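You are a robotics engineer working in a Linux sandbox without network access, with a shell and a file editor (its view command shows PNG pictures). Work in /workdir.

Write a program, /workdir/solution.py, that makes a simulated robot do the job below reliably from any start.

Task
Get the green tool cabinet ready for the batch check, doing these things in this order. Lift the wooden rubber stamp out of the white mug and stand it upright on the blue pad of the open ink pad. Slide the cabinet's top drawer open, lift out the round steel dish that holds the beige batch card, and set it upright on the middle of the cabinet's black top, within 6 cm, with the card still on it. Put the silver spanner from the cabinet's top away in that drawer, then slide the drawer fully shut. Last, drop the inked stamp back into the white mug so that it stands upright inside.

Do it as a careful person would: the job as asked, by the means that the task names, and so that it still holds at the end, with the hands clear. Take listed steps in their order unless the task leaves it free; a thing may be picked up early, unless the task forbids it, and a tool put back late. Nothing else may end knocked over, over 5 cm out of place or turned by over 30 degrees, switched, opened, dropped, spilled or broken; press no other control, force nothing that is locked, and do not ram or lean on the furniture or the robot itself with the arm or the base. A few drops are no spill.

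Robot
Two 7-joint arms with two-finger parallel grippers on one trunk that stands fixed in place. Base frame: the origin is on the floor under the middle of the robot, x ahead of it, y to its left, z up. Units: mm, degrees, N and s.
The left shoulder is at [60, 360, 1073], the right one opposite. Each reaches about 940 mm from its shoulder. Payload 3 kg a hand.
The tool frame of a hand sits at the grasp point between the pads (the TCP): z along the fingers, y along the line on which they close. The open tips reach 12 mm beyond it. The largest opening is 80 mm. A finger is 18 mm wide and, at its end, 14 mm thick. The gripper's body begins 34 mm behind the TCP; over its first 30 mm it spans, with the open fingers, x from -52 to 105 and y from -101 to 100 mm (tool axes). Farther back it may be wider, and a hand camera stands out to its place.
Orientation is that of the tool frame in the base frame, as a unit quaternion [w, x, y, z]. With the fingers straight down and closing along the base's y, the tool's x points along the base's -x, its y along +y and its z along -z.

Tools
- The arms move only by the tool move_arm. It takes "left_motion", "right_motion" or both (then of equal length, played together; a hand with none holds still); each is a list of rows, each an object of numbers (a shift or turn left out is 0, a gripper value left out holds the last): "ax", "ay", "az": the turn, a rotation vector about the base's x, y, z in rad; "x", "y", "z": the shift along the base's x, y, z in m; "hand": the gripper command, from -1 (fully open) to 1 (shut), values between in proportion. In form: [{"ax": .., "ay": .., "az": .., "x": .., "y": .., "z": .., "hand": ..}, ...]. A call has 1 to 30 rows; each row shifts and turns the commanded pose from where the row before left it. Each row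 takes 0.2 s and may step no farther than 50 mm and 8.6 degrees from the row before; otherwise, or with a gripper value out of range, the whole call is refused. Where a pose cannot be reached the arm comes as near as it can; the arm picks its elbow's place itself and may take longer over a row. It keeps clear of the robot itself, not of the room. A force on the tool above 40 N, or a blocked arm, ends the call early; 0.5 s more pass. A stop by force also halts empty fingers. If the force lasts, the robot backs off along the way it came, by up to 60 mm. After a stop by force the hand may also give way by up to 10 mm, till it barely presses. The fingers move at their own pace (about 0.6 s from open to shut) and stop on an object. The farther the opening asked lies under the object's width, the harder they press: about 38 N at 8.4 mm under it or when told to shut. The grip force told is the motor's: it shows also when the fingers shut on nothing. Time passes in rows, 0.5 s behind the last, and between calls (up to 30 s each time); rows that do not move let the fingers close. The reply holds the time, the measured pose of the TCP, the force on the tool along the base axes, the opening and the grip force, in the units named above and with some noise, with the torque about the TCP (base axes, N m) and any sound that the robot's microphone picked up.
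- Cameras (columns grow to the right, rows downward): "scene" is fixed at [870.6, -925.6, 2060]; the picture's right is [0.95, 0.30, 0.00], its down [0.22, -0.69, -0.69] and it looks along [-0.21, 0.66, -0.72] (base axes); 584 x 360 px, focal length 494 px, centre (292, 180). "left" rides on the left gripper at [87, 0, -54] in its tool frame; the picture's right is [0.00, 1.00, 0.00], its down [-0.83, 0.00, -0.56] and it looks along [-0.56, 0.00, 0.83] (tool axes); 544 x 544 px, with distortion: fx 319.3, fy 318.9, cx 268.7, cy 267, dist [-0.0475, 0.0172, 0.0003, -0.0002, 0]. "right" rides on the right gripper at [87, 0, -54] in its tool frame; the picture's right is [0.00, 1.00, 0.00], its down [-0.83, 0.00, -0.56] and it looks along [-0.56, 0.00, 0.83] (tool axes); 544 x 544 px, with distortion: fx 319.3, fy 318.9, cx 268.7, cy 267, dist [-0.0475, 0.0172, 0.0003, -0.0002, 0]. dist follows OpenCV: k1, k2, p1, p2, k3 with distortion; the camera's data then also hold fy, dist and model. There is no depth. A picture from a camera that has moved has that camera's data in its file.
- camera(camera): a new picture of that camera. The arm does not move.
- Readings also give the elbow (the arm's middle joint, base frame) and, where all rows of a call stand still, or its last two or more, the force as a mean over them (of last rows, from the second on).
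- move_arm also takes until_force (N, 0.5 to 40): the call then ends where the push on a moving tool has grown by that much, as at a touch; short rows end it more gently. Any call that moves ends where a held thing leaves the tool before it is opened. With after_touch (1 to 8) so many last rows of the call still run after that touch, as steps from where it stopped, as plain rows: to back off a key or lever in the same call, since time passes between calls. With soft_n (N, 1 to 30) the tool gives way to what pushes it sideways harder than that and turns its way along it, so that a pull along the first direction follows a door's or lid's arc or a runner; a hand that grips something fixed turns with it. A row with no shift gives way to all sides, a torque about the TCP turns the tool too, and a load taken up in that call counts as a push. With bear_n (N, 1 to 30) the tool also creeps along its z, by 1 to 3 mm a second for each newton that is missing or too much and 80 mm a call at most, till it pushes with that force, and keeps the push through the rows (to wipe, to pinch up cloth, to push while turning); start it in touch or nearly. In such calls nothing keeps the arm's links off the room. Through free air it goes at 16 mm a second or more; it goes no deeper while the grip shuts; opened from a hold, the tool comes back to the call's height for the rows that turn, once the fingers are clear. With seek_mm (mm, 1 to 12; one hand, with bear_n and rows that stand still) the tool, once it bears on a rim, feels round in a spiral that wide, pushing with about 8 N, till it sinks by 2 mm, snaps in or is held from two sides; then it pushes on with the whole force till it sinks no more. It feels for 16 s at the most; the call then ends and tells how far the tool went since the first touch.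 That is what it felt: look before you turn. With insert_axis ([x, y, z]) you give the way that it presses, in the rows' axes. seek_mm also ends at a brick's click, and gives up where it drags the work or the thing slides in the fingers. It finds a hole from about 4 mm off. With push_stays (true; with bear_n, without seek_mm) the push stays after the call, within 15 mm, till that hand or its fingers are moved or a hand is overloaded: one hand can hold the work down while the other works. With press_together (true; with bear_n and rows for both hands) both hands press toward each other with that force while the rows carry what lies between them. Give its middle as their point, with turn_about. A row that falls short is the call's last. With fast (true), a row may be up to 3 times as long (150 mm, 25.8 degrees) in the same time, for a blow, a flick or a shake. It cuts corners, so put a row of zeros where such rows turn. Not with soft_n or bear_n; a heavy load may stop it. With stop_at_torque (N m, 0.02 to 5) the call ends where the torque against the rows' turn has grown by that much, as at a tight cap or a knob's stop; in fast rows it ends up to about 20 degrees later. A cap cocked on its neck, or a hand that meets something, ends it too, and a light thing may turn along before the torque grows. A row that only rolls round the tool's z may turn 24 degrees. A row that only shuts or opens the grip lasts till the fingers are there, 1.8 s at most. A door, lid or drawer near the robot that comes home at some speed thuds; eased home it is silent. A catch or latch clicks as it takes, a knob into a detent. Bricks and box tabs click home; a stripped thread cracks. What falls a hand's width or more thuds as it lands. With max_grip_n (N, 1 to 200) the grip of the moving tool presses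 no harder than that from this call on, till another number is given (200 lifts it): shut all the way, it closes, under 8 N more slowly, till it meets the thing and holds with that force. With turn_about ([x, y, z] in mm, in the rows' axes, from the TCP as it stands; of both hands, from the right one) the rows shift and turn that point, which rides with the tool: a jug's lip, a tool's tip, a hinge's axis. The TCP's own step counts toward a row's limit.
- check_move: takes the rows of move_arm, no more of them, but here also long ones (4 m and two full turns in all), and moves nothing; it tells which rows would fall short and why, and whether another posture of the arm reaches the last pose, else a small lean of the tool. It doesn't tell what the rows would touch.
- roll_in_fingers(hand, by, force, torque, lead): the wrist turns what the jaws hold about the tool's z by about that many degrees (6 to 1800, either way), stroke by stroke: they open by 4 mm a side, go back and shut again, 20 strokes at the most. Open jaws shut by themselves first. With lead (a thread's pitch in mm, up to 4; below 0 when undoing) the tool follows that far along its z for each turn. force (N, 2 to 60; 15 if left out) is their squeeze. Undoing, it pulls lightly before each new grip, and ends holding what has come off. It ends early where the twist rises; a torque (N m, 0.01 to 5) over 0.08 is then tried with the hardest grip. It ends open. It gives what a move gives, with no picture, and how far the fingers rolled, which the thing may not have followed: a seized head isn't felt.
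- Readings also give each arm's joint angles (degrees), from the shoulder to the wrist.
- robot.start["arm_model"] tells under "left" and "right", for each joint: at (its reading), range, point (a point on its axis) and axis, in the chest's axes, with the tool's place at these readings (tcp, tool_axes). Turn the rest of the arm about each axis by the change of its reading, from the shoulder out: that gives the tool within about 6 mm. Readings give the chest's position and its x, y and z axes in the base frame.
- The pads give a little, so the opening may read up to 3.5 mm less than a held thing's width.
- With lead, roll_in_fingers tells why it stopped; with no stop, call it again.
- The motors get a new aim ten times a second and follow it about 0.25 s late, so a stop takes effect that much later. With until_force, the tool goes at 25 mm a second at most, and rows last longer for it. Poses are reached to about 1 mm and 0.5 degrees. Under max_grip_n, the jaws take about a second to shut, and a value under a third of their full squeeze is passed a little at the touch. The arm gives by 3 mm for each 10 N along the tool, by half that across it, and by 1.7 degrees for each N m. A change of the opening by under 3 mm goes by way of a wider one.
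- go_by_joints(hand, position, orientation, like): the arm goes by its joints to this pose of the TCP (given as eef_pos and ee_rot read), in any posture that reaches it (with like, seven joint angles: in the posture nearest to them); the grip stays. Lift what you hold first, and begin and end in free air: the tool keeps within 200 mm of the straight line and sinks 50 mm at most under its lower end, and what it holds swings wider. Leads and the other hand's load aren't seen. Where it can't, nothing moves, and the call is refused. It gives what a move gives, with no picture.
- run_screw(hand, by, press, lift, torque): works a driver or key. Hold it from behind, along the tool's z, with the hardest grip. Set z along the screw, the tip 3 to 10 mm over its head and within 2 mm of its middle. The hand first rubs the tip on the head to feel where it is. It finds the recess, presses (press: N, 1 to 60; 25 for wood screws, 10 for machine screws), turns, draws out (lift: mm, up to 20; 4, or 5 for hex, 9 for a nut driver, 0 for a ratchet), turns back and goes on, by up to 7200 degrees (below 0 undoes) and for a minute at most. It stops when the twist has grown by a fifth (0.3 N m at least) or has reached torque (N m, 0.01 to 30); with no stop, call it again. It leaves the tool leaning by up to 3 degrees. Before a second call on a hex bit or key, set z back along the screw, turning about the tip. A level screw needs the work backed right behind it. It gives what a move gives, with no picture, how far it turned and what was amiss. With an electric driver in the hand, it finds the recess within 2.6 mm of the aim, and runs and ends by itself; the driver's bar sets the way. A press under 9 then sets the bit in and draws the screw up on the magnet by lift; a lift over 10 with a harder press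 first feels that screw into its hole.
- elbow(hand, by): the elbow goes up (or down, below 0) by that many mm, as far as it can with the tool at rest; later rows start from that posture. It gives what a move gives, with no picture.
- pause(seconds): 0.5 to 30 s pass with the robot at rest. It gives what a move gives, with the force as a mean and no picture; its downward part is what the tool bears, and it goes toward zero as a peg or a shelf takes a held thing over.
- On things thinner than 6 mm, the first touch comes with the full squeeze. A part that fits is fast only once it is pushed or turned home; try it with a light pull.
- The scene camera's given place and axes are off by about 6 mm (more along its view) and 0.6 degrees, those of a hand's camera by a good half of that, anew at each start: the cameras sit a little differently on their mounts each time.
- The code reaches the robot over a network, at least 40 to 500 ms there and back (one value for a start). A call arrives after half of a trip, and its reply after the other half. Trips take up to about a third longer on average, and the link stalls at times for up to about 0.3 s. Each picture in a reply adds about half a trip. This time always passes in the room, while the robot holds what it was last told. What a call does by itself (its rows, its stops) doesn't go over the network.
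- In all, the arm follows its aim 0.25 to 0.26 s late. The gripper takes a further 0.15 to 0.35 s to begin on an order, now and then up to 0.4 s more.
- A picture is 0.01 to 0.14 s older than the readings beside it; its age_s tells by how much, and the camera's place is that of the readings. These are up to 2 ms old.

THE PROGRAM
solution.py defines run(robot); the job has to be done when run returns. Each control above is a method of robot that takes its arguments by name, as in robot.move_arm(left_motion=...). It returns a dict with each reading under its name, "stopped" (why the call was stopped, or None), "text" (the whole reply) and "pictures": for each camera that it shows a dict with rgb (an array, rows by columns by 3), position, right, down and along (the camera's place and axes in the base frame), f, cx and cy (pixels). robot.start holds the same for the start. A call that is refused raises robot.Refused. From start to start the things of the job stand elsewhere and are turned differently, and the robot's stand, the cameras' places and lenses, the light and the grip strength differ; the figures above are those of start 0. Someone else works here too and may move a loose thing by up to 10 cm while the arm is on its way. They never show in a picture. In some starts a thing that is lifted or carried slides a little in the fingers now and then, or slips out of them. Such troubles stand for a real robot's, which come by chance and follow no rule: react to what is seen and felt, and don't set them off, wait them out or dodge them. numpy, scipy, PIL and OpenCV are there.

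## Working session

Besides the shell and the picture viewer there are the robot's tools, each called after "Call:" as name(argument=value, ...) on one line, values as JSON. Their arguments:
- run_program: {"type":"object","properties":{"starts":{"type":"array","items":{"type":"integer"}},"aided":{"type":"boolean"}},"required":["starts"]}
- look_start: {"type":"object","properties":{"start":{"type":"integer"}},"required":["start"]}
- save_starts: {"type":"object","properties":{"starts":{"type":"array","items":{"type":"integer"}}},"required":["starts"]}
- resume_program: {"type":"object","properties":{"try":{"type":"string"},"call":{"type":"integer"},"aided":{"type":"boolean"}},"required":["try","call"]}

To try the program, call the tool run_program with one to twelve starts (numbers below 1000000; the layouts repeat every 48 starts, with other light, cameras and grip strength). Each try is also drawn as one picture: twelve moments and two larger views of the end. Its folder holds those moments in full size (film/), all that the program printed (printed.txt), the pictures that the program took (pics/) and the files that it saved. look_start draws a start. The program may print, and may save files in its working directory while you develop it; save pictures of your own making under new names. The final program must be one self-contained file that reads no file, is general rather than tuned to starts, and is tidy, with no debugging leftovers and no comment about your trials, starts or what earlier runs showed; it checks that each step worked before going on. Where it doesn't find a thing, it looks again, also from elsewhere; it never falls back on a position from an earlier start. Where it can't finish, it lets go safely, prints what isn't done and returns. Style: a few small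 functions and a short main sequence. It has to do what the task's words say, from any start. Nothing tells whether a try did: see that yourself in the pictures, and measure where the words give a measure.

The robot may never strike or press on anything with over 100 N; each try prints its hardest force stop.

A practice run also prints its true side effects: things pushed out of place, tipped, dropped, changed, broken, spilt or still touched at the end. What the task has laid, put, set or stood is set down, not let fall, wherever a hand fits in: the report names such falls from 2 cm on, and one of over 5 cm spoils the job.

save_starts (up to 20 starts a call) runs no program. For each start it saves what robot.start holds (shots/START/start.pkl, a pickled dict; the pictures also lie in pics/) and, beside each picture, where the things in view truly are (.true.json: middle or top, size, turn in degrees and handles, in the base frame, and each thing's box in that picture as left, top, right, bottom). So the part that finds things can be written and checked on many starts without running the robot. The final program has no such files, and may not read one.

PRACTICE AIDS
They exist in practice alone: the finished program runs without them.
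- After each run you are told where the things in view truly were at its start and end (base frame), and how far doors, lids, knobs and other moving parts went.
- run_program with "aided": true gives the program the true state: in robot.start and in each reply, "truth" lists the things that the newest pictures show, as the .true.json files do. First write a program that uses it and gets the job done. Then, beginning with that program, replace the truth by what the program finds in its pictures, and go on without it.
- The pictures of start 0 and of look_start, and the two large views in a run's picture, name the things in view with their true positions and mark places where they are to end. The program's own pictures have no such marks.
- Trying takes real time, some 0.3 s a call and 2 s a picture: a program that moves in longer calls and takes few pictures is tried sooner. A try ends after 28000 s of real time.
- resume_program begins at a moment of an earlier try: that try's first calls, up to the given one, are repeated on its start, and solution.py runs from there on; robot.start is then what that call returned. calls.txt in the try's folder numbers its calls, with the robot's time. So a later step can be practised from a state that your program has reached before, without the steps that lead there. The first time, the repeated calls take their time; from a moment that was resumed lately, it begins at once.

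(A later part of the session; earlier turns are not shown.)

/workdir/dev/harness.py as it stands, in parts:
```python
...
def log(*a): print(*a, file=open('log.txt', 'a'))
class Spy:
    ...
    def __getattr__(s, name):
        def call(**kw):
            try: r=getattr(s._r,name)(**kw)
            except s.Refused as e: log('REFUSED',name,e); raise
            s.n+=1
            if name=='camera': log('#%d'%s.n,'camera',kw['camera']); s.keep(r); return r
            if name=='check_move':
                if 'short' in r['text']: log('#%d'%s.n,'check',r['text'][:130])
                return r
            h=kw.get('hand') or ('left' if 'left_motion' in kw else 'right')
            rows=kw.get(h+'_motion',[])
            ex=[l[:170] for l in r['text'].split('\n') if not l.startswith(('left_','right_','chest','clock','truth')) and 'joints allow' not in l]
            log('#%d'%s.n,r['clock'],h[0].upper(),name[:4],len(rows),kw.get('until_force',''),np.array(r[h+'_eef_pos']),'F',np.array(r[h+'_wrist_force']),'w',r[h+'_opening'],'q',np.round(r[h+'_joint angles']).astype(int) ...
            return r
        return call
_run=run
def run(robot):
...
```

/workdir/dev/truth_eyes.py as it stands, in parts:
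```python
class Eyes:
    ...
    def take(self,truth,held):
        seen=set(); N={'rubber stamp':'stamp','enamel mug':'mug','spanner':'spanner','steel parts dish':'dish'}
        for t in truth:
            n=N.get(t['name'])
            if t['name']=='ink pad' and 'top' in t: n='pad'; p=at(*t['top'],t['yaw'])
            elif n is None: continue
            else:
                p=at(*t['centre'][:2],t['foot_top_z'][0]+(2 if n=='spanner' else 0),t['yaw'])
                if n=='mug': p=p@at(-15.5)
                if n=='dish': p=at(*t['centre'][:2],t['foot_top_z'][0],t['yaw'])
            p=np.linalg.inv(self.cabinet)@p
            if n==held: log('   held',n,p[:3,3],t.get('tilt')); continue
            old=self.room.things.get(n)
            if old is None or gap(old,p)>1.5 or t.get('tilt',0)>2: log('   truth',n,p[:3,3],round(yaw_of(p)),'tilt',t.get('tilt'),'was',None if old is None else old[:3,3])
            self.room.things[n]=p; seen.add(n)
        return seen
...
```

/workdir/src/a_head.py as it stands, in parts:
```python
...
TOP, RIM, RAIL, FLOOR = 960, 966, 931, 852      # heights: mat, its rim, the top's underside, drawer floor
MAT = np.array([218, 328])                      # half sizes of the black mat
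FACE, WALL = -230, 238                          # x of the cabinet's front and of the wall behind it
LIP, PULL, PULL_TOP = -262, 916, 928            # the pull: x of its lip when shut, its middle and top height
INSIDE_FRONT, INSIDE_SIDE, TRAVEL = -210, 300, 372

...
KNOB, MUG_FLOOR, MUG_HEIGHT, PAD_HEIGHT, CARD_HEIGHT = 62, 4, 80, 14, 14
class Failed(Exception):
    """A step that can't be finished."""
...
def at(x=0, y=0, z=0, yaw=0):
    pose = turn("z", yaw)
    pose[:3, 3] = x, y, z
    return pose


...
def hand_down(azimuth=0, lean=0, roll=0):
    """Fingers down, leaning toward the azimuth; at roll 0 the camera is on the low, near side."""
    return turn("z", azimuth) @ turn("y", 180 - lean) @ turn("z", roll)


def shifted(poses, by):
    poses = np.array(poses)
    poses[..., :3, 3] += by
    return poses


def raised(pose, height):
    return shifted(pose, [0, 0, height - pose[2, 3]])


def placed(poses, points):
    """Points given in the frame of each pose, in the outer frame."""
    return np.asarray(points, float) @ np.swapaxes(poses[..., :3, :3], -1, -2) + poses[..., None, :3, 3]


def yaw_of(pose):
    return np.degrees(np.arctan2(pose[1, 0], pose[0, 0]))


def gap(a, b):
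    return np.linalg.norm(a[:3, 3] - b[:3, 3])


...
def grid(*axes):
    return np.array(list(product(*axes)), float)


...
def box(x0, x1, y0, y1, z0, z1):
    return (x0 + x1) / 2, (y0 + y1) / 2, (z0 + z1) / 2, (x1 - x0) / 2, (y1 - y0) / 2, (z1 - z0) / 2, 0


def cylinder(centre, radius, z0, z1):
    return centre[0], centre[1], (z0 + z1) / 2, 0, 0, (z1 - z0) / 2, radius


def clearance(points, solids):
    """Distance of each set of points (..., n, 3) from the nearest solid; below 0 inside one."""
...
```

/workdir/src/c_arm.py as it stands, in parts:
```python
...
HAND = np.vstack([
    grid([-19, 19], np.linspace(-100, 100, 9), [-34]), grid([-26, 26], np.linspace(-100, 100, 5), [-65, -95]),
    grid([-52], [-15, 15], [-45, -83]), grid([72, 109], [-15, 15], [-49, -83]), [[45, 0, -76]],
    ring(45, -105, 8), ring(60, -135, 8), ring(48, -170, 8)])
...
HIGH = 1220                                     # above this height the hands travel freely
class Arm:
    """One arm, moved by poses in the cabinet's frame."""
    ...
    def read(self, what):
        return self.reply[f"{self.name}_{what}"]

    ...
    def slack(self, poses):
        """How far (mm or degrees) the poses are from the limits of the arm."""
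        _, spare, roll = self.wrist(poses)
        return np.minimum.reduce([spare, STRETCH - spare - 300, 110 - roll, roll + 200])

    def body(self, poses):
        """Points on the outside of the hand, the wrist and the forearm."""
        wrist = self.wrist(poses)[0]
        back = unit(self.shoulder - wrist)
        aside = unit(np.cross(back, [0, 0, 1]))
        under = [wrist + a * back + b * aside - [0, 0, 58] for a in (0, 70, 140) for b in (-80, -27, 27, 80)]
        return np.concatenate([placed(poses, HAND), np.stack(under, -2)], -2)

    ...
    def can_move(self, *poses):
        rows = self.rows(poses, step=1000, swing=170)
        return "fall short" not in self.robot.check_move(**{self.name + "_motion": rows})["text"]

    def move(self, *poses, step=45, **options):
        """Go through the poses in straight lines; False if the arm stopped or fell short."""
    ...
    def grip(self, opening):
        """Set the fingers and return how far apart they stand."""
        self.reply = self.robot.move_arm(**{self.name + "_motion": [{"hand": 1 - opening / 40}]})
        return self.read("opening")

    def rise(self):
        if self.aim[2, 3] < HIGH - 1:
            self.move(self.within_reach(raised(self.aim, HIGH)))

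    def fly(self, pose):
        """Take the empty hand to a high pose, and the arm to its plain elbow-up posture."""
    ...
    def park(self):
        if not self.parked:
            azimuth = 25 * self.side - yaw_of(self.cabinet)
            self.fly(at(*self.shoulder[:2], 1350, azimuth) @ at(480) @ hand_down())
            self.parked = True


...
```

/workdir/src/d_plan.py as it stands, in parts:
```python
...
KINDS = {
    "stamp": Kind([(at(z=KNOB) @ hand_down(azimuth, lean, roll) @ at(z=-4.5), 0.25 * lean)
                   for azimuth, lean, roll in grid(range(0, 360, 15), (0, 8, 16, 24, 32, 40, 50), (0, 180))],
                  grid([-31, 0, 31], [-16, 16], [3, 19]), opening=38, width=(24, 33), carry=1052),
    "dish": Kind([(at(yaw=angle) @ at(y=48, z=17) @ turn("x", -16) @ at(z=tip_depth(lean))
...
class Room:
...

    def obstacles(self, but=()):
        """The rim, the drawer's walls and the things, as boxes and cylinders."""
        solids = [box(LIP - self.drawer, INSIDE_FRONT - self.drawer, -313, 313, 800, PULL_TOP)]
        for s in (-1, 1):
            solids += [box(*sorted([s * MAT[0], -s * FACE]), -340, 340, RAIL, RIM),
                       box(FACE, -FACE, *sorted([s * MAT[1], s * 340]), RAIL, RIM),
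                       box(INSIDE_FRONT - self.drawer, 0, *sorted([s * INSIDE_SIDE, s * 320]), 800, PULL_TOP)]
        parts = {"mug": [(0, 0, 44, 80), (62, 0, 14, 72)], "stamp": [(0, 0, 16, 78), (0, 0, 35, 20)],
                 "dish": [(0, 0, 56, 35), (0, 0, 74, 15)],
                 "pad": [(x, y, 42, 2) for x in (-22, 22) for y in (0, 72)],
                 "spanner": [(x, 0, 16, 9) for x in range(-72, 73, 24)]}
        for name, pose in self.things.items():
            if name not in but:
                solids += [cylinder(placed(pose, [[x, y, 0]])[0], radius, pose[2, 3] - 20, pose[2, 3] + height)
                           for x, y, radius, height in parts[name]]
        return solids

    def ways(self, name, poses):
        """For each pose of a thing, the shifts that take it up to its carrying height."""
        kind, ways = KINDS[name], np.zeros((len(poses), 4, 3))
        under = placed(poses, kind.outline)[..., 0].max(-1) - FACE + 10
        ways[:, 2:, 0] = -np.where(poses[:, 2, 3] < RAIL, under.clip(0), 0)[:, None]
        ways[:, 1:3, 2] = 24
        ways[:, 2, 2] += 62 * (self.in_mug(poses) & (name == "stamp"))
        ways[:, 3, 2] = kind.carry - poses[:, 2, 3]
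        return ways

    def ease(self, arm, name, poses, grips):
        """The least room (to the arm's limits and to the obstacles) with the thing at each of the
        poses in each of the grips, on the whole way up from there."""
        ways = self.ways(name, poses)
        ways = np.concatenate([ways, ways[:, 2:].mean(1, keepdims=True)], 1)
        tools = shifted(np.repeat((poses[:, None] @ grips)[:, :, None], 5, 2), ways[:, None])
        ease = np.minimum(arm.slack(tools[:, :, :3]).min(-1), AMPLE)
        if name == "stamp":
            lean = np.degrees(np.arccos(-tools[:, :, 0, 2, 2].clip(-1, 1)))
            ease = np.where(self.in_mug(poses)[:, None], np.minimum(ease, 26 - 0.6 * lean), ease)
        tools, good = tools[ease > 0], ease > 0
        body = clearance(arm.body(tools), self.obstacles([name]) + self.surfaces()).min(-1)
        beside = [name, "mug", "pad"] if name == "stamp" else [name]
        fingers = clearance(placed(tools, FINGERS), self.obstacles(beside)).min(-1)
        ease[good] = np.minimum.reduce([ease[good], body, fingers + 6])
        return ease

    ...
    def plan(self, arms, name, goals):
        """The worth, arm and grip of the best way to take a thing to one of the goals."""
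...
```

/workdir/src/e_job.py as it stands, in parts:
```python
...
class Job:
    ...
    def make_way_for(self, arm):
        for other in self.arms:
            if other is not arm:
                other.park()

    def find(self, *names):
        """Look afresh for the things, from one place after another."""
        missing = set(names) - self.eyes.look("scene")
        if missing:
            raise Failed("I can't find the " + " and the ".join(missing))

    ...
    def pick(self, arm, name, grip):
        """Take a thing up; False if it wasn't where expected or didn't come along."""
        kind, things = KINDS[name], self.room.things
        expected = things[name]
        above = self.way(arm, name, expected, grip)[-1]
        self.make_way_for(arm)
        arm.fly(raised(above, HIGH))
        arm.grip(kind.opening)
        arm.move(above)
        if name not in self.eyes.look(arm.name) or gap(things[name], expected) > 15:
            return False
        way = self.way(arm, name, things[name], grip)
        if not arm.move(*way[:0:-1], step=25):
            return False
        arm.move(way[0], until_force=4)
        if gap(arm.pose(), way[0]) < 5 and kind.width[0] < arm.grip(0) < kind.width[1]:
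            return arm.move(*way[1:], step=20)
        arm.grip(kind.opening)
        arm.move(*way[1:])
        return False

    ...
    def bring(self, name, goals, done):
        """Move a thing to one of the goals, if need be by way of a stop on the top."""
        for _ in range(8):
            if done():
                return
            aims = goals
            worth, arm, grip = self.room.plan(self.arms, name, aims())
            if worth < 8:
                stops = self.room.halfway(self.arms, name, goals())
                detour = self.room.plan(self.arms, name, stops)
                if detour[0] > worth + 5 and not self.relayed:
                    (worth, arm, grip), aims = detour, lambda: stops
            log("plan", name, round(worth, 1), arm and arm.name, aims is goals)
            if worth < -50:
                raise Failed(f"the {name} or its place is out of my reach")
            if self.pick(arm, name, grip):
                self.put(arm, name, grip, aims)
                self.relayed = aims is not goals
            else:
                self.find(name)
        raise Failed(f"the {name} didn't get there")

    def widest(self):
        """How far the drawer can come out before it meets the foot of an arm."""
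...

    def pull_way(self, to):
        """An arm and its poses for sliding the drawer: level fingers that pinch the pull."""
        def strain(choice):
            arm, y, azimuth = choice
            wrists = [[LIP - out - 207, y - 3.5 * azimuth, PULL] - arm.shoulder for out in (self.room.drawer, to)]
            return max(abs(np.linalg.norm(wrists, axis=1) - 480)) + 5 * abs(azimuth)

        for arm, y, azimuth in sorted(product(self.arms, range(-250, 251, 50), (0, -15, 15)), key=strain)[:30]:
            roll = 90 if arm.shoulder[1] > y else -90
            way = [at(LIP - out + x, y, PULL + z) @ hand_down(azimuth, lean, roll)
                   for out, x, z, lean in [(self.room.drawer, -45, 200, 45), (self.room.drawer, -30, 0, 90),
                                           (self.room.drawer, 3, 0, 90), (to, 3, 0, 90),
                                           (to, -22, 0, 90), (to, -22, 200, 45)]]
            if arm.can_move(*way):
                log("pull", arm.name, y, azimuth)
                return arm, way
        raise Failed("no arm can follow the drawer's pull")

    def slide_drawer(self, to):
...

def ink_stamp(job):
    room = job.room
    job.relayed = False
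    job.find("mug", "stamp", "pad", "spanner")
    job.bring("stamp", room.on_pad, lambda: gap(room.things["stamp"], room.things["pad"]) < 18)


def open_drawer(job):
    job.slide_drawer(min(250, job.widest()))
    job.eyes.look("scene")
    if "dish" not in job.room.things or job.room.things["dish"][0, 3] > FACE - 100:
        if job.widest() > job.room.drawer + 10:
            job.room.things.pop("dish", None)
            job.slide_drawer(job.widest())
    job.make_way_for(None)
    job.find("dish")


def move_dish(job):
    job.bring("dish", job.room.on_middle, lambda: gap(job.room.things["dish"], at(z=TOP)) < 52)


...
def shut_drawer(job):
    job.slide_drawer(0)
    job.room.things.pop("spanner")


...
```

```bash
cd /workdir; python - <<'E'
import re
p='src/d_plan.py'; s=open(p).read()
old=s[s.index('    def obstacles(self, but=()):'):s.index('    def ways(self, name, poses):')]
new='''    def edges(self):
        """The mat's rim and the drawer's walls."""
        solids = [box(LIP - self.drawer, INSIDE_FRONT - self.drawer, -313, 313, 800, PULL_TOP)]
        for s in (-1, 1):
            solids += [box(*sorted([s * MAT[0], -s * FACE]), -340, 340, RAIL, RIM),
                       box(FACE, -FACE, *sorted([s * MAT[1], s * 340]), RAIL, RIM),
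                       box(INSIDE_FRONT - self.drawer, 0, *sorted([s * INSIDE_SIDE, s * 320]), 800, PULL_TOP)]
        return solids

    def bulk(self, but=()):
        """The things, as upright cylinders."""
        parts = {"mug": [(0, 0, 44, 80), (62, 0, 14, 72)], "stamp": [(0, 0, 16, 78), (0, 0, 35, 20)],
                 "dish": [(0, 0, 56, 35), (0, 0, 74, 15)],
                 "pad": [(x, y, 42, 2) for x in (-22, 22) for y in (0, 72)],
                 "spanner": [(x, 0, 16, 9) for x in range(-72, 73, 24)]}
        return [cylinder(placed(pose, [[x, y, 0]])[0], radius, pose[2, 3] - 20, pose[2, 3] + height)
                for name, pose in self.things.items() if name not in but for x, y, radius, height in parts[name]]

    def obstacles(self, but=()):
        return self.edges() + self.bulk(but)

    def slide(self, to):
        """Note that the drawer, with what lies in it, has moved."""
        for name, pose in self.things.items():
            if pose[2, 3] < RAIL:
                self.things[name] = shifted(pose, [self.drawer - to, 0, 0])
        self.drawer = to

'''
s=s.replace(old,new); open(p,'w').write(s)

p='src/e_job.py'; s=open(p).read()
old=s[s.index('    def pull_way(self, to):'):s.index('def ink_stamp(job):')]
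new='''    def pull_ways(self):
        """Arms and poses for drawing the shut drawer out: level fingers that pinch the pull."""
        def strain(choice):
            arm, y, azimuth = choice
            wrists = [[LIP - out - 207, y - 3.5 * azimuth, PULL] - arm.shoulder for out in (0, AJAR)]
            return max(abs(np.linalg.norm(wrists, axis=1) - 480)) + 5 * abs(azimuth)

        for arm, y, azimuth in sorted(product(self.arms, range(-250, 251, 50), (0, -15, 15)), key=strain)[:30]:
            roll = 90 if arm.shoulder[1] > y else -90
            way = [at(LIP + x, y, PULL + z) @ hand_down(azimuth, lean, roll) for x, z, lean in
                   [(-45, 200, 45), (-30, 0, 90), (3, 0, 90), (3 - AJAR, 0, 90), (-25 - AJAR, 0, 90), (-25 - AJAR, 200, 45)]]
            if arm.can_move(*way):
                log("pull", arm.name, y, azimuth)
                yield arm, way

    def pull_drawer(self):
        self.make_way_for(None)
        for arm, (above, before, start, end, behind, away) in self.pull_ways():
            arm.grip(50)
            if arm.move(above, before) and arm.move(start, until_force=5) and 20 < arm.grip(0) < 28:
                arm.move(end, step=18)
                self.room.slide(start[0, 3] - arm.pose()[0, 3])
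            arm.grip(50)
            back = arm.aim[:3, 3] - end[:3, 3]
            arm.move(shifted(behind, back), shifted(away, back))
            log("drawer", self.room.drawer)
            if self.room.drawer > AJAR - 15:
                return
            arm.park()
        raise Failed("the drawer doesn't come out")

    def shove_drawer(self, to):
        """Slide the drawer with shut fingers: behind its front to open it, on its pull to shut it."""
        room = self.room
        way, touch, lean = (-1, INSIDE_FRONT + 9, 0) if to > room.drawer else (1, LIP - 12, 22)
        stops = [[-room.drawer - 15 * way, 0, 0], [-(room.drawer + to) / 2, 0, 0], [-to, 0, 0]]

        def ease(choice):
            arm, y, roll = choice
            poses = shifted([at(touch, y, PULL + lean / 3 - 2) @ hand_down(0, lean, roll)] * 3, stops)
            feet = [cylinder(other.shoulder, 130, 0, 1200) for other in self.arms]
            free = min(clearance(arm.body(poses), room.bulk()).min(), clearance(placed(poses, HAND), feet).min())
            return min(arm.slack(poses).min(), 2 * free, 60) - abs(y) / 20, arm, poses

        for _, arm, (start, _, end) in sorted(map(ease, product(self.arms, range(-240, 241, 40), (0, 180))),
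                                              key=lambda plan: -plan[0])[:4]:
            log("shove", arm.name, start[:3, 3], yaw_of(start))
            self.make_way_for(arm)
            arm.fly(raised(start, HIGH))
            arm.grip(0)
            if arm.move(raised(start, RIM + 10), step=30) and arm.move(start, until_force=5):
                if arm.move(shifted(end, [-20 * way, 0, 0]), step=15):
                    arm.move(shifted(end, [0 if to else 10, 0, 0]), until_force=10)
                room.slide(touch - arm.pose()[0, 3])
                arm.move(shifted(arm.aim, [-15 * way, 0, 0]))
            arm.rise()
            log("drawer", room.drawer)
            if abs(room.drawer - to) < 8:
                return
        raise Failed("the drawer doesn't slide all the way")


'''
s=s.replace(old,new)
old=s[s.index('def open_drawer(job):'):s.index('def move_dish(job):')]
new='''def open_drawer(job):
    job.pull_drawer()
    if job.widest() > job.room.drawer + 8:
        job.shove_drawer(job.widest())
    job.make_way_for(None)
    job.find("dish")


'''
s=s.replace(old,new)
s=s.replace('''    job.slide_drawer(0)
    job.room.things.pop("spanner")''','''    job.shove_drawer(0)''')
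s=s.replace('''        for _ in range(8):
            if done():''','''        relayed = False
        for _ in range(8):
            if done():''').replace('not self.relayed','not relayed').replace('self.relayed =','relayed =').replace('    job.relayed = False\n','')
open(p,'w').write(s)
p='src/a_head.py'; s=open(p).read()
s=s.replace('INSIDE_FRONT, INSIDE_SIDE, TRAVEL = -210, 300, 372','INSIDE_FRONT, INSIDE_SIDE = -210, 300\nAJAR, TRAVEL = 170, 365                         # how far the drawer is drawn by its pull, and in all')
open(p,'w').write(s)

p='dev/truth_eyes.py'; s=open(p).read()
s=s.replace("if n==held: log('   held',n,p[:3,3],t.get('tilt')); continue","if n==held: log('   held',n,p[:3,3],round(yaw_of(p)),'tilt',t.get('tilt')); continue")
open(p,'w').write(s)
p='dev/harness.py'; s=open(p).read()
s=s.replace("'clock','truth'))","'clock','truth','stops so'))").replace("ex=[l[:170]","ex=[l.replace('the force on the tool changed by as much as was asked; the commanded pose now lies on the row\\'s line, as far along as the tool got','touch')[:200]")
open(p,'w').write(s)
E
cat > dev/build_aided.sh <<'E'
cat src/a_head.py dev/truth_eyes.py src/c_arm.py src/d_plan.py src/e_job.py dev/harness.py > solution.py
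E
sh dev/build_aided.sh; python -c "import solution"
```

```text
(no output)
```

Call:
run_program(starts=[1,2,3,5], aided=true)

```text
start 1: the program ran to its end; ended at 252 s after 138 calls; force stops 0; side effects: none; picture: runs/010_start1/film.png
truly, at the start (base frame, mm): rubber stamp middle [790.0, -300.0, 1003.0], turned 0.0 degrees; ink pad top [916.0, 38.0, 974.0], turned -76.0 degrees; top tool cabinet drawer middle [719.0, -100.0, 872.0], slid to 0.0 (shut 0.0, open 375.0); tool cabinet top top [818.0, -100.0, 960.0], turned -90.0 degrees; spanner middle [723.0, 41.0, 964.0], turned -11.0 degrees; enamel mug middle [805.0, -300.0, 1000.0], turned 0.0 degrees
truly, at the end (base frame, mm): rubber stamp middle [788.0, -301.0, 1003.0], turned 1.0 degrees; ink pad top [916.0, 38.0, 974.0], turned -76.0 degrees; top tool cabinet drawer middle [719.0, -100.0, 872.0], slid to -0.0 (shut 0.0, open 375.0); steel parts dish middle [817.0, -102.0, 977.0], turned 38.0 degrees; tool cabinet top top [818.0, -100.0, 960.0], turned -90.0 degrees; enamel mug middle [805.0, -300.0, 1000.0], turned 1.0 degrees
truly, parts that move: top tool cabinet drawer slides from 0 (shut) to 375 (open) mm: 0 at the start, 0 to 363.7 on the way, -0 at the end; second tool cabinet drawer slides from 0 (shut) to 375 (open) mm: 0 at the start, 0 to 0 on the way, 0 at the end; third tool cabinet drawer slides from 0 (shut) to 375 (open) mm: 0 at the start, 0 to 0 on the way, 0 at the end; fourth tool cabinet drawer slides from 0 (shut) to 375 (open) mm: 0 at the start, 0 to 0 on the way, 0 at the end

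start 2: the program ran to its end; ended at 335 s after 204 calls; force stops 3, the hardest at 40 N; side effects: none; picture: runs/010_start2/film.png
truly, at the start (base frame, mm): rubber stamp middle [761.0, -200.0, 1003.0], turned 0.0 degrees; ink pad top [918.0, 220.0, 974.0], turned 60.0 degrees; top tool cabinet drawer middle [769.0, 0.0, 872.0], slid to 0.0 (shut 0.0, open 375.0); tool cabinet top top [868.0, 0.0, 960.0], turned -90.0 degrees; spanner middle [711.0, 13.0, 964.0], turned 127.0 degrees; enamel mug middle [776.0, -200.0, 1000.0], turned 0.0 degrees
truly, at the end (base frame, mm): rubber stamp middle [760.0, -195.0, 1003.0], turned -1.0 degrees; ink pad top [918.0, 220.0, 974.0], turned 60.0 degrees; top tool cabinet drawer middle [769.0, 0.0, 872.0], slid to -0.0 (shut 0.0, open 375.0); steel parts dish middle [869.0, 0.0, 977.0], turned 2.0 degrees; tool cabinet top top [868.0, 0.0, 960.0], turned -90.0 degrees; enamel mug middle [776.0, -196.0, 1000.0], turned -1.0 degrees; rubber mallet middle [420.0, -778.0, 929.0], turned 85.0 degrees
truly, parts that move: top tool cabinet drawer slides from 0 (shut) to 375 (open) mm: 0 at the start, 0 to 364.5 on the way, -0 at the end; second tool cabinet drawer slides from 0 (shut) to 375 (open) mm: 0 at the start, 0 to 0 on the way, 0 at the end; third tool cabinet drawer slides from 0 (shut) to 375 (open) mm: 0 at the start, 0 to 0 on the way, 0 at the end

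start 3: the program ran to its end; ended at 193 s after 103 calls; force stops 0; side effects: none; picture: runs/010_start3/film.png
truly, at the start (base frame, mm): rubber stamp middle [808.0, -300.0, 1003.0], turned 0.0 degrees; ink pad top [717.0, 37.0, 974.0], turned 66.0 degrees; top tool cabinet drawer middle [719.0, -100.0, 872.0], slid to 0.0 (shut 0.0, open 375.0); tool cabinet top top [818.0, -100.0, 960.0], turned -90.0 degrees; spanner middle [723.0, -145.0, 964.0], turned 83.0 degrees; enamel mug middle [823.0, -300.0, 1000.0], turned 0.0 degrees; ink pad middle [684.0, 52.0, 968.0], turned 66.0 degrees
truly, at the end (base frame, mm): rubber stamp middle [806.0, -300.0, 1003.0], turned -75.0 degrees; ink pad top [717.0, 37.0, 974.0], turned 66.0 degrees; top tool cabinet drawer middle [719.0, -100.0, 872.0], slid to -0.0 (shut 0.0, open 375.0); steel parts dish middle [818.0, -101.0, 977.0], turned -99.0 degrees; tool cabinet top top [818.0, -100.0, 960.0], turned -90.0 degrees; spanner middle [779.0, -99.0, 856.0], turned 1.0 degrees; enamel mug middle [822.0, -300.0, 1000.0], turned 0.0 degrees
truly, parts that move: top tool cabinet drawer slides from 0 (shut) to 375 (open) mm: 0 at the start, 0 to 362.7 on the way, -0 at the end; second tool cabinet drawer slides from 0 (shut) to 375 (open) mm: 0 at the start, 0 to 0 on the way, 0 at the end; third tool cabinet drawer slides from 0 (shut) to 375 (open) mm: 0 at the start, 0 to 0 on the way, 0 at the end; fourth tool cabinet drawer slides from 0 (shut) to 375 (open) mm: 0 at the start, 0 to 0 on the way, 0 at the end

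start 5: the program ran to its end; ended at 250 s after 138 calls; force stops 0; side effects: none; picture: runs/010_start5/film.png
truly, at the start (base frame, mm): rubber stamp middle [786.0, -200.0, 1003.0], turned 0.0 degrees; ink pad top [811.0, 241.0, 974.0], turned -180.0 degrees; top tool cabinet drawer middle [719.0, 0.0, 872.0], slid to 0.0 (shut 0.0, open 375.0); tool cabinet top top [818.0, 0.0, 960.0], turned -90.0 degrees; spanner middle [656.0, -120.0, 964.0], turned -101.0 degrees; enamel mug middle [801.0, -200.0, 1000.0], turned 0.0 degrees; ink pad middle [811.0, 205.0, 968.0], turned -180.0 degrees
truly, at the end (base frame, mm): rubber stamp middle [786.0, -200.0, 1003.0], turned -150.0 degrees; ink pad top [811.0, 241.0, 974.0], turned -180.0 degrees; top tool cabinet drawer middle [719.0, 0.0, 872.0], slid to -0.0 (shut 0.0, open 375.0); steel parts dish middle [818.0, 1.0, 977.0], turned 161.0 degrees; tool cabinet top top [818.0, 0.0, 960.0], turned -90.0 degrees; enamel mug middle [801.0, -200.0, 1000.0], turned 0.0 degrees
truly, parts that move: top tool cabinet drawer slides from 0 (shut) to 375 (open) mm: 0 at the start, 0 to 364.5 on the way, -0 at the end; second tool cabinet drawer slides from 0 (shut) to 375 (open) mm: 0 at the start, 0 to 0 on the way, 0 at the end; third tool cabinet drawer slides from 0 (shut) to 375 (open) mm: 0 at the start, 0 to 0 on the way, 0 at the end; fourth tool cabinet drawer slides from 0 (shut) to 375 (open) mm: 0 at the start, 0 to 0 on the way, 0 at the end
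```

```bash
cd /workdir; for s in 1 2 3 5; do echo == $s; grep -E "^(plan|pull|shove|drawer|cpu|   truth|   held|REFUSED)|stopped|reach|left the|slid|thud" runs/010_start$s/log.txt | grep -v "touch" | cut -c1-330; done
```

```text
== 1
   truth stamp [ -28. -200.  964.] 0 tilt 0 was None
   truth pad [ 98. 138. 974.] -76 tilt None was None
   truth spanner [-95. 141. 960.] -11 tilt 1 was None
   truth mug [ -28.5 -200.   960. ] 0 tilt 0 was None
plan stamp 30.8 right False
   held stamp [-110.    3. 1050.] 90 tilt 0
plan stamp 16.5 left True
   held stamp [  98.  136. 1052.] 104 tilt 0
pull left 50 0
drawer 167.60000000000002
shove left [-353.6    0.   914. ] 7.016709298534876e-15
drawer 363.79999999999995
   truth dish [-289.  149.  852.] 81 tilt 0 was None
plan dish 30.8 right True
   held dish [   0.   -4. 1060.] 38 tilt 3
   truth dish [ -1.  -2. 960.] 38 tilt 0 was [ -0.5  -1.  967.5]
plan spanner 30.8 left True
   held spanner [-402.    2. 1069.] 1 tilt 1
   truth spanner [-400.    1.  852.] 1 tilt 1 was [-401.8    0.5  853.3]
shove left [-652.8    0.   921.3] 7.56776475773872e-15
drawer 3.0
   truth spanner [-36.   1. 852.] 1 tilt 1 was [-39.2   1.  852. ]
plan stamp 15.4 left False
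   held stamp [-139.   89. 1052.] 120 tilt 0
   truth stamp [-139.   89.  960.] 120 tilt 0 was [-139.3   90.4  959. ]
plan stamp 30.8 right True
   held stamp [ -30. -201. 1054.] 0 tilt 0
cpu 13.767417324999998
== 2
   truth stamp [-107. -200.  964.] 0 tilt 0 was None
   truth pad [ 50. 220. 974.] 60 tilt None was None
   truth spanner [-157.   13.  960.] 127 tilt 1 was None
   truth mug [-107.5 -200.   960. ] 0 tilt 0 was None
plan stamp 12.3 right False
plan stamp 12.3 right False
plan stamp 12.3 right False
plan stamp 12.3 right False
plan stamp 12.3 right False
plan stamp 12.3 right False
   held stamp [-109.  119. 1047.] 120 tilt 1
   truth mug [-107.5 -195.7  960. ] -1 tilt 0 was [-106.5 -197.   960. ]
   truth stamp [-111.  120.  960.] 120 tilt 0 was [-111.3  119.   965.9]
plan stamp 22.8 left True
   held stamp [  52.  221. 1051.] 60 tilt 0
   truth stamp [ 52. 221. 974.] 60 tilt 0 was [ 50.2 220.9 974.1]
pull left 0 0
drawer 171.60000000000002
shove left [-357.6  -40.   914. ] 7.016709298534876e-15
#102 145.7 L move 13  [497.6 -40.2 915.1] F [ 0.9 -0.2 -0.5] w 0.2 q [  34   19    9  118   -4   43 -134] stopped in row 3 (left hand): the force on the tool passed its limit at 40 N (the readings are from after the stop); the commanded pose is now the measured one
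drawer 169.39999999999998
shove right [-357.6   40.   914. ] 7.016709298534876e-15
drawer 364.6
   truth dish [-251. -109.  852.] 32 tilt 0 was None
   truth spanner [-156.  -63.  960.] 128 tilt 1 was [-157.   13.  960.]
plan dish 12.8 left True
   held dish [   1.    3. 1062.] 2 tilt 3
   truth dish [  1.   0. 960.] 2 tilt 0 was [ -0.8  -1.8 963.9]
plan spanner 27.5 left True
   held spanner [-402.    3. 1071.] 1 tilt 1
shove left [-653.6  -80.   921.3] 7.56776475773872e-15
#155 249.8 L move 24  [227.6 -78.3 921. ] F [-0.4  0.4  0.5] w 14.2 q [ 75   0  -2 145 -39  35 -75] stopped in row 3 (left hand): the force on the tool passed its limit at 40 N (the readings are from after the stop); the commanded pose is now the measured one
drawer 366.4
shove right [-653.6   80.   921.3] 7.56776475773872e-15
#164 273.5 R move 1 10 [590.7  77.5 919.5] F [-1.   0.  -0.2] w 14.0 q [  51   28  -11  108  -20   29 -122] heard: click stopped in row 1 (right hand): the force on the tool passed its limit at 40 N (the readings are from after the stop); the commanded pose is now the measured one
drawer 3.2999999999999545
   truth spanner [-38.   1. 852.] 1 tilt 1 was [-41.7   1.  852. ]
plan stamp 22.8 left False
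   held stamp [-142.    0. 1052.] 0 tilt 0
plan stamp 30.8 right True
   held stamp [-109. -193. 1053.] -1 tilt 0
cpu 12.950946223999999
== 3
   truth stamp [ -10. -200.  964.] 0 tilt 0 was None
   truth pad [-101.  137.  974.] 66 tilt None was None
   truth spanner [-95. -45. 960.] 83 tilt 1 was None
   truth mug [ -10.5 -200.   960. ] 0 tilt 0 was None
plan stamp 27.8 right True
   held stamp [-102.  136. 1051.] 66 tilt 0
pull left 50 0
drawer 169.89999999999998
shove left [-355.9    0.   914. ] 7.016709298534876e-15
drawer 362.6
   truth dish [-384. -229.  852.] 90 tilt 0 was None
plan dish 30.8 right True
   held dish [  -1.   -1. 1058.] -99 tilt 3
   truth dish [  0.  -1. 960.] -99 tilt 0 was [  1.2  -0.8 967.3]
plan spanner 21.6 right True
   held spanner [-402.    0. 1070.] 0 tilt 1
shove left [-651.6    0.   921.3] 7.56776475773872e-15
drawer 2.7000000000000455
   truth spanner [-39.   1. 852.] 1 tilt 1 was [-41.1   1.  852. ]
plan stamp 27.8 right True
   held stamp [ -11. -201. 1050.] -75 tilt 0
cpu 3.983856181
== 5
   truth stamp [ -32. -200.  964.] 0 tilt 0 was None
   truth pad [ -7. 241. 974.] -180 tilt None was None
   truth spanner [-162. -120.  960.] -101 tilt 1 was None
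   truth mug [ -32.5 -200.   960. ] 0 tilt 0 was None
plan stamp 27.8 right False
   held stamp [-111.   60. 1050.] 0 tilt 0
plan stamp 28.8 left True
   held stamp [  -8.  242. 1051.] 0 tilt 0
pull left -50 0
drawer 170.8
shove left [-356.8  -40.   914. ] 7.016709298534876e-15
drawer 364.70000000000005
   truth dish [-389.  164.  852.] -94 tilt 0 was None
plan dish 30.8 left True
   held dish [   1.    1. 1062.] 161 tilt 3
   truth dish [  0.   1. 960.] 161 tilt 0 was [  1.5  -0.1 966.6]
plan spanner 26.0 left True
   held spanner [-403.    0. 1069.] 0 tilt 1
shove left [-653.7  -80.   921.3] 7.56776475773872e-15
drawer 2.7999999999999545
   truth spanner [-37.   0. 852.] 1 tilt 1 was [-40.1   0.  852. ]
plan stamp 28.8 left False
   held stamp [-140.   -1. 1052.] -180 tilt 1
   truth stamp [-140.   -1.  960.] -180 tilt 0 was [-138.7   -0.4  960.6]
plan stamp 27.8 right True
   held stamp [ -31. -200. 1053.] -150 tilt 0
cpu 15.267238462
```

```bash
cd /workdir; sed -n '5,24p' runs/010_start2/log.txt | cut -c1-230; echo ...; grep -n -A22 "^shove left \[-357" runs/010_start2/log.txt | cut -c1-230;  grep -n -A22 "^shove left \[-653" runs/010_start2/log.txt | cut -c1-230
```

```text
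#1 camera scene
plan stamp 12.3 right False
#2 2.6 L go_b 0  [ 494.5  563.8 1349.9] F [ 0.3 -0.2 -0.3] w 79.7 q [-22  -9  -3  87   0 102   0]
#3 5.4 R go_b 0  [ 758.7 -197.9 1219.6] F [-0.5  0.1 -0.5] w 80.1 q [ 36  44 -38  40   1  99  83]
#4 7.1 R move 1  [ 758.7 -198.2 1219.8] F [ 0.5 -0.6 -0.1] w 38.4 q [ 36  44 -37  40   1  99  83]
#5 8.4 R move 3  [ 759.6 -197.  1118.9] F [-0.1 -0.3  1.1] w 38.4 q [ 44  38 -38  67  -2  80  88]
#6 camera right
#7 10.2 R move 5  [ 761.6 -196.2 1054.6] F [-0.3  0.1  0.6] w 38.4 q [ 44  39 -37  75  -2  72  90]
#8 11.9 R move 1 4 [ 762.2 -196.6 1035.2] F [-0.5  0.3 -0.3] w 38.4 q [ 44  39 -36  77  -2  70  91] stopped in row 1 (right hand): touch
#9 12.8 R move 1  [ 762.2 -196.6 1035.5] F [ 0.9 -0.1  0.3] w 38.4 q [ 44  39 -36  77  -2  70  91]
#10 14.2 R move 4  [ 759.9 -198.6 1118.2] F [ 0.5 -0.3 -0.3] w 38.4 q [ 43  37 -37  68  -3  80  88]
#11 camera scene
plan stamp 12.3 right False
#12 16.3 R move 3  [ 757.3 -198.3 1220.7] F [-1.2  0.1 -0.2] w 38.4 q [ 36  43 -36  42  -1  99  84]
#13 17.1 R go_b 0  [ 757.4 -198.1 1219.6] F [ 0.3  0.3 -0.5] w 38.4 q [ 36  43 -36  42  -1  99  84]
#14 18.0 R move 1  [ 757.4 -198.2 1219.6] F [ 0.4 -0.2  0.3] w 38.4 q [ 36  43 -36  42  -1  99  84]
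#15 19.2 R move 3  [ 763.6 -196.8 1118.7] F [-0.4 -0.4  0.6] w 38.4 q [ 42  38 -36  66  -3  81  88]
#16 camera right
#17 21.1 R move 5  [ 761.3 -195.1 1053. ] F [ 0.4 -0.3  0.5] w 38.4 q [ 43  38 -35  75  -4  72  91]
#18 22.7 R move 1 4 [ 759.5 -195.4 1035.6] F [ 0.2 -0.7 -1.1] w 38.4 q [ 44  38 -35  77  -4  70  92] stopped in row 1 (right hand): touch
...
114:shove left [-357.6  -40.   914. ] 7.016709298534876e-15
115-#97 134.1 L move 3  [ 408.1   -0.9 1219.9] F [-0.3 -0.9 -0.6] w 50.0 q [ 25 -28  26 134 -31  45 -22]
116-#98 137.7 L go_b 0  [ 510.2  -39.9 1220.1] F [ 0.6 -0.9  0.1] w 50.0 q [  30    8   12   87   -2   86 -137]
117-#99 139.1 L move 1  [ 510.1  -39.9 1220. ] F [-0.4  0.3 -0.1] w 0.2 q [  30    8   12   87   -2   86 -137]
118-#100 141.5 L move 9  [510.1 -39.9 976.1] F [0.4 0.  0.1] w 0.2 q [  34   15    8  113   -3   52 -136]
119-#101 144.6 L move 2 5 [511.4 -39.2 915.6] F [-0.3  0.1  0.1] w 0.2 q [  34   21    8  115   -4   44 -136]
120-#102 145.7 L move 13  [497.6 -40.2 915.1] F [ 0.9 -0.2 -0.5] w 0.2 q [  34   19    9  118   -4   43 -134] stopped in row 3 (left hand): the force on the tool passed its limit at 40 N (the readings are from after the stop); the
121-#103 146.6 L move 1  [513.2 -39.9 914.3] F [0.2 0.2 0.1] w 0.2 q [  33   21    8  115   -5   44 -136]
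122-#104 148.6 L move 7  [ 509.8  -39.1 1222.7] F [ 1.1  0.5 -0.7] w 0.2 q [  31    8   12   87   -2   86 -137]
123-drawer 169.39999999999998
124-shove right [-357.6   40.   914. ] 7.016709298534876e-15
125-#105 152.7 L go_b 0  [ 494.7  562.8 1350.3] F [-0.3  0.1 -0.6] w 0.2 q [-25  -9   0  87   0 102   0]
126-#106 157.4 R go_b 0  [ 510.9   39.9 1220. ] F [ 0.9 -0.3 -0.4] w 38.8 q [  33    8   10   87   -1   85 -137]
127-#107 158.7 R move 1  [ 510.8   39.7 1220.1] F [ 0.3 -0.3  0.2] w 0.0 q [  33    8   10   87   -1   85 -138]
128-#108 161.1 R move 9  [510.8  40.  978.4] F [-0.2  0.   0.9] w 0.0 q [  32   15   11  113   -4   52 -136]
129-#109 164.2 R move 2 5 [512.1  40.3 914. ] F [-0.4 -0.6  0.1] w 0.0 q [  34   21    8  115   -4   44 -136]
130-#110 167.5 R move 13  [321.6  38.1 914. ] F [ 0.   0.7 -0.1] w 0.0 q [  40    3   16  142   -2   36 -122]
131-#111 168.9 R move 1 10 [302.4  38.2 914. ] F [ 4.5 -1.4  0. ] w 0.0 q [  41    1   17  144   -1   35 -121]
132-#112 169.8 R move 1  [315.9  38.  915.6] F [ 0.4  0.5 -0.5] w 0.0 q [  41    2   17  142   -1   36 -122]
133-#113 171.9 R move 7  [ 320.    38.8 1221.1] F [0.7 1.2 0.4] w 0.0 q [  40  -16   15  113    4   82 -127]
134-drawer 364.6
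135-#114 175.7 R go_b 0  [ 495.3 -563.5 1350.4] F [-0.9  0.3  0.2] w 0.0 q [-22  -9  -2  87   0 102   0]
136-#115 camera scene
178:shove left [-653.6  -80.   921.3] 7.56776475773872e-15
179-#150 239.7 L move 4  [ 480.1   -0.4 1220.7] F [ 0.4 -0.4  0. ] w 26.0 q [  23   -1   17   98    1   84 -140]
180-#151 242.2 L go_b 0  [ 214.6  -79.6 1220. ] F [ 0.2  1.2 -0.3] w 26.0 q [ 83 -20  -3 121 -24  77 -95]
181-#152 243.5 L move 1  [ 214.4  -79.7 1220.3] F [-0.9 -0.2  0.7] w 0.3 q [ 83 -20  -3 121 -24  77 -95]
182-#153 245.9 L move 9  [214.5 -76.7 976. ] F [0.2 0.5 0. ] w 0.3 q [ 78  -8  -2 144 -33  43 -80]
183-#154 248.8 L move 2 5 [212.4 -79.2 922.8] F [-0.3  0.1 -0.1] w 0.3 q [ 76  -1  -2 145 -39  36 -74]
184-#155 249.8 L move 24  [227.6 -78.3 921. ] F [-0.4  0.4  0.5] w 14.2 q [ 75   0  -2 145 -39  35 -75] stopped in row 3 (left hand): the force on the tool passed its limit at 40 N (the readings are from after the stop); the comma
185-#156 250.7 L move 1  [213.2 -78.3 920.8] F [ 0.1 -0.2  0. ] w 0.0 q [ 76   0  -1 146 -39  35 -73]
186-#157 252.7 L move 7  [ 212.6  -80.2 1221.7] F [ 0.1 -0.9 -0.3] w 0.0 q [ 79 -20   0 121 -22  77 -96]
187-drawer 366.4
188-shove right [-653.6   80.   921.3] 7.56776475773872e-15
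189-#158 256.6 L go_b 0  [ 495.1  563.3 1350.2] F [ 0.   0.7 -0.6] w 0.0 q [-23  -9  -2  87   0 102   0]
190-#159 260.4 R go_b 0  [ 214.1   79.7 1219.4] F [-1.  -0.1 -0.5] w 0.0 q [ 82 -21  -2 121 -23  76 -95]
191-#160 261.2 R move 1  [ 214.5   79.7 1219.5] F [-0.6  0.8  0.1] w 0.0 q [ 82 -21  -2 121 -23  76 -95]
192-#161 263.6 R move 9  [217.   79.8 976.5] F [ 0.4 -0.8 -0.1] w 0.0 q [ 77  -7  -1 144 -33  42 -80]
193-#162 266.4 R move 2 5 [213.6  80.7 923.2] F [-0.2 -0.2  0.1] w 0.0 q [ 75   0  -1 145 -39  36 -73]
194-#163 271.9 R move 24  [571.9  79.1 921. ] F [-2.3  1.2  0.7] w 0.0 q [  53   26  -12  111  -21   28 -120]
195-#164 273.5 R move 1 10 [590.7  77.5 919.5] F [-1.   0.  -0.2] w 14.0 q [  51   28  -11  108  -20   29 -122] heard: click stopped in row 1 (right hand): the force on the tool passed its limit at 40 N (the readings are from afte
196-#165 274.4 R move 1  [576.1  77.6 919.5] F [ 0.1 -1.2 -0.2] w 0.0 q [  52   27  -11  110  -21   28 -120]
197-#166 276.4 R move 7  [ 577.    77.7 1219.6] F [-0.1  0.2 -0.5] w 0.0 q [  49   12   -5   87  -15   66 -132]
198-drawer 3.2999999999999545
199-#167 camera scene
200-   truth spanner [-38.   1. 852.] 1 tilt 1 was [-41.7   1.  852. ]
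```

```bash
cd /workdir; python - <<'E'
p='src/d_plan.py'; s=open(p).read()
s=s.replace('''(at(z=KNOB) @ hand_down(azimuth, lean, roll) @ at(z=-4.5), 0.25 * lean)
                   for azimuth, lean, roll in grid(range(0, 360, 15), (0, 8, 16, 24, 32, 40, 50), (0, 180))],
                  grid([-31, 0, 31], [-16, 16], [3, 19]), opening=38,''','''(at(z=KNOB) @ hand_down(azimuth, lean) @ at(-min(lean / 5, 6), 0, -6.5, roll), 0.25 * lean)
                   for azimuth, lean, roll in grid(range(0, 360, 15), range(0, 49, 8), (0, 180))],
                  grid([-31, 0, 31], [-16, 16], [3, 19]), opening=36,''')
s=s.replace('26 - 0.6 * lean','26 - 0.45 * lean')
open(p,'w').write(s)
p='src/e_job.py'; s=open(p).read()
s=s.replace('(1, LIP - 12, 22)','(1, LIP - 15, 22)')
s=s.replace('''                if arm.move(shifted(end, [-20 * way, 0, 0]), step=15):
                    arm.move(shifted(end, [0 if to else 10, 0, 0]), until_force=10)
''','''                if arm.move(shifted(start, [24 * way, 0, 0]), step=3):
                    if arm.move(shifted(end, [-15 * way, 0, 0]), step=12):
                        arm.move(shifted(end, [0 if to else 10, 0, 0]), step=2, until_force=12)
''')
s=s.replace("gap(arm.pose(), way[0]) < 5 and","gap(arm.pose(), way[0]) < 5 and")
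open(p,'w').write(s)
p='dev/harness.py'; s=open(p).read()
s=s.replace('_run=run','''_move=Arm.move
def _m(self,*poses,**kw):
    r=_move(self,*poses,**kw); e=self.pose()[:3,3]-poses[-1][:3,3]
    if np.linalg.norm(e)>1.2: log('      off',e,'lean',round(np.degrees(np.arccos(-poses[-1][2,2].clip(-1,1)))))
    return r
Arm.move=_m
_run=run''')
open(p,'w').write(s)
E
sh dev/build_aided.sh; python -c "import solution"
cat > dev/brief.sh <<'E'
for d in "$@"; do echo == $d; grep -E "^(plan|drawer|cpu|   truth|REFUSED|Stopped)|stopped|reach|left the|slid|thud|heard" $d/log.txt | grep -v "hand): touch" | grep -v "was None" | cut -c1-260; cat $d/printed.txt; done
E
```

```text
(no output)
```

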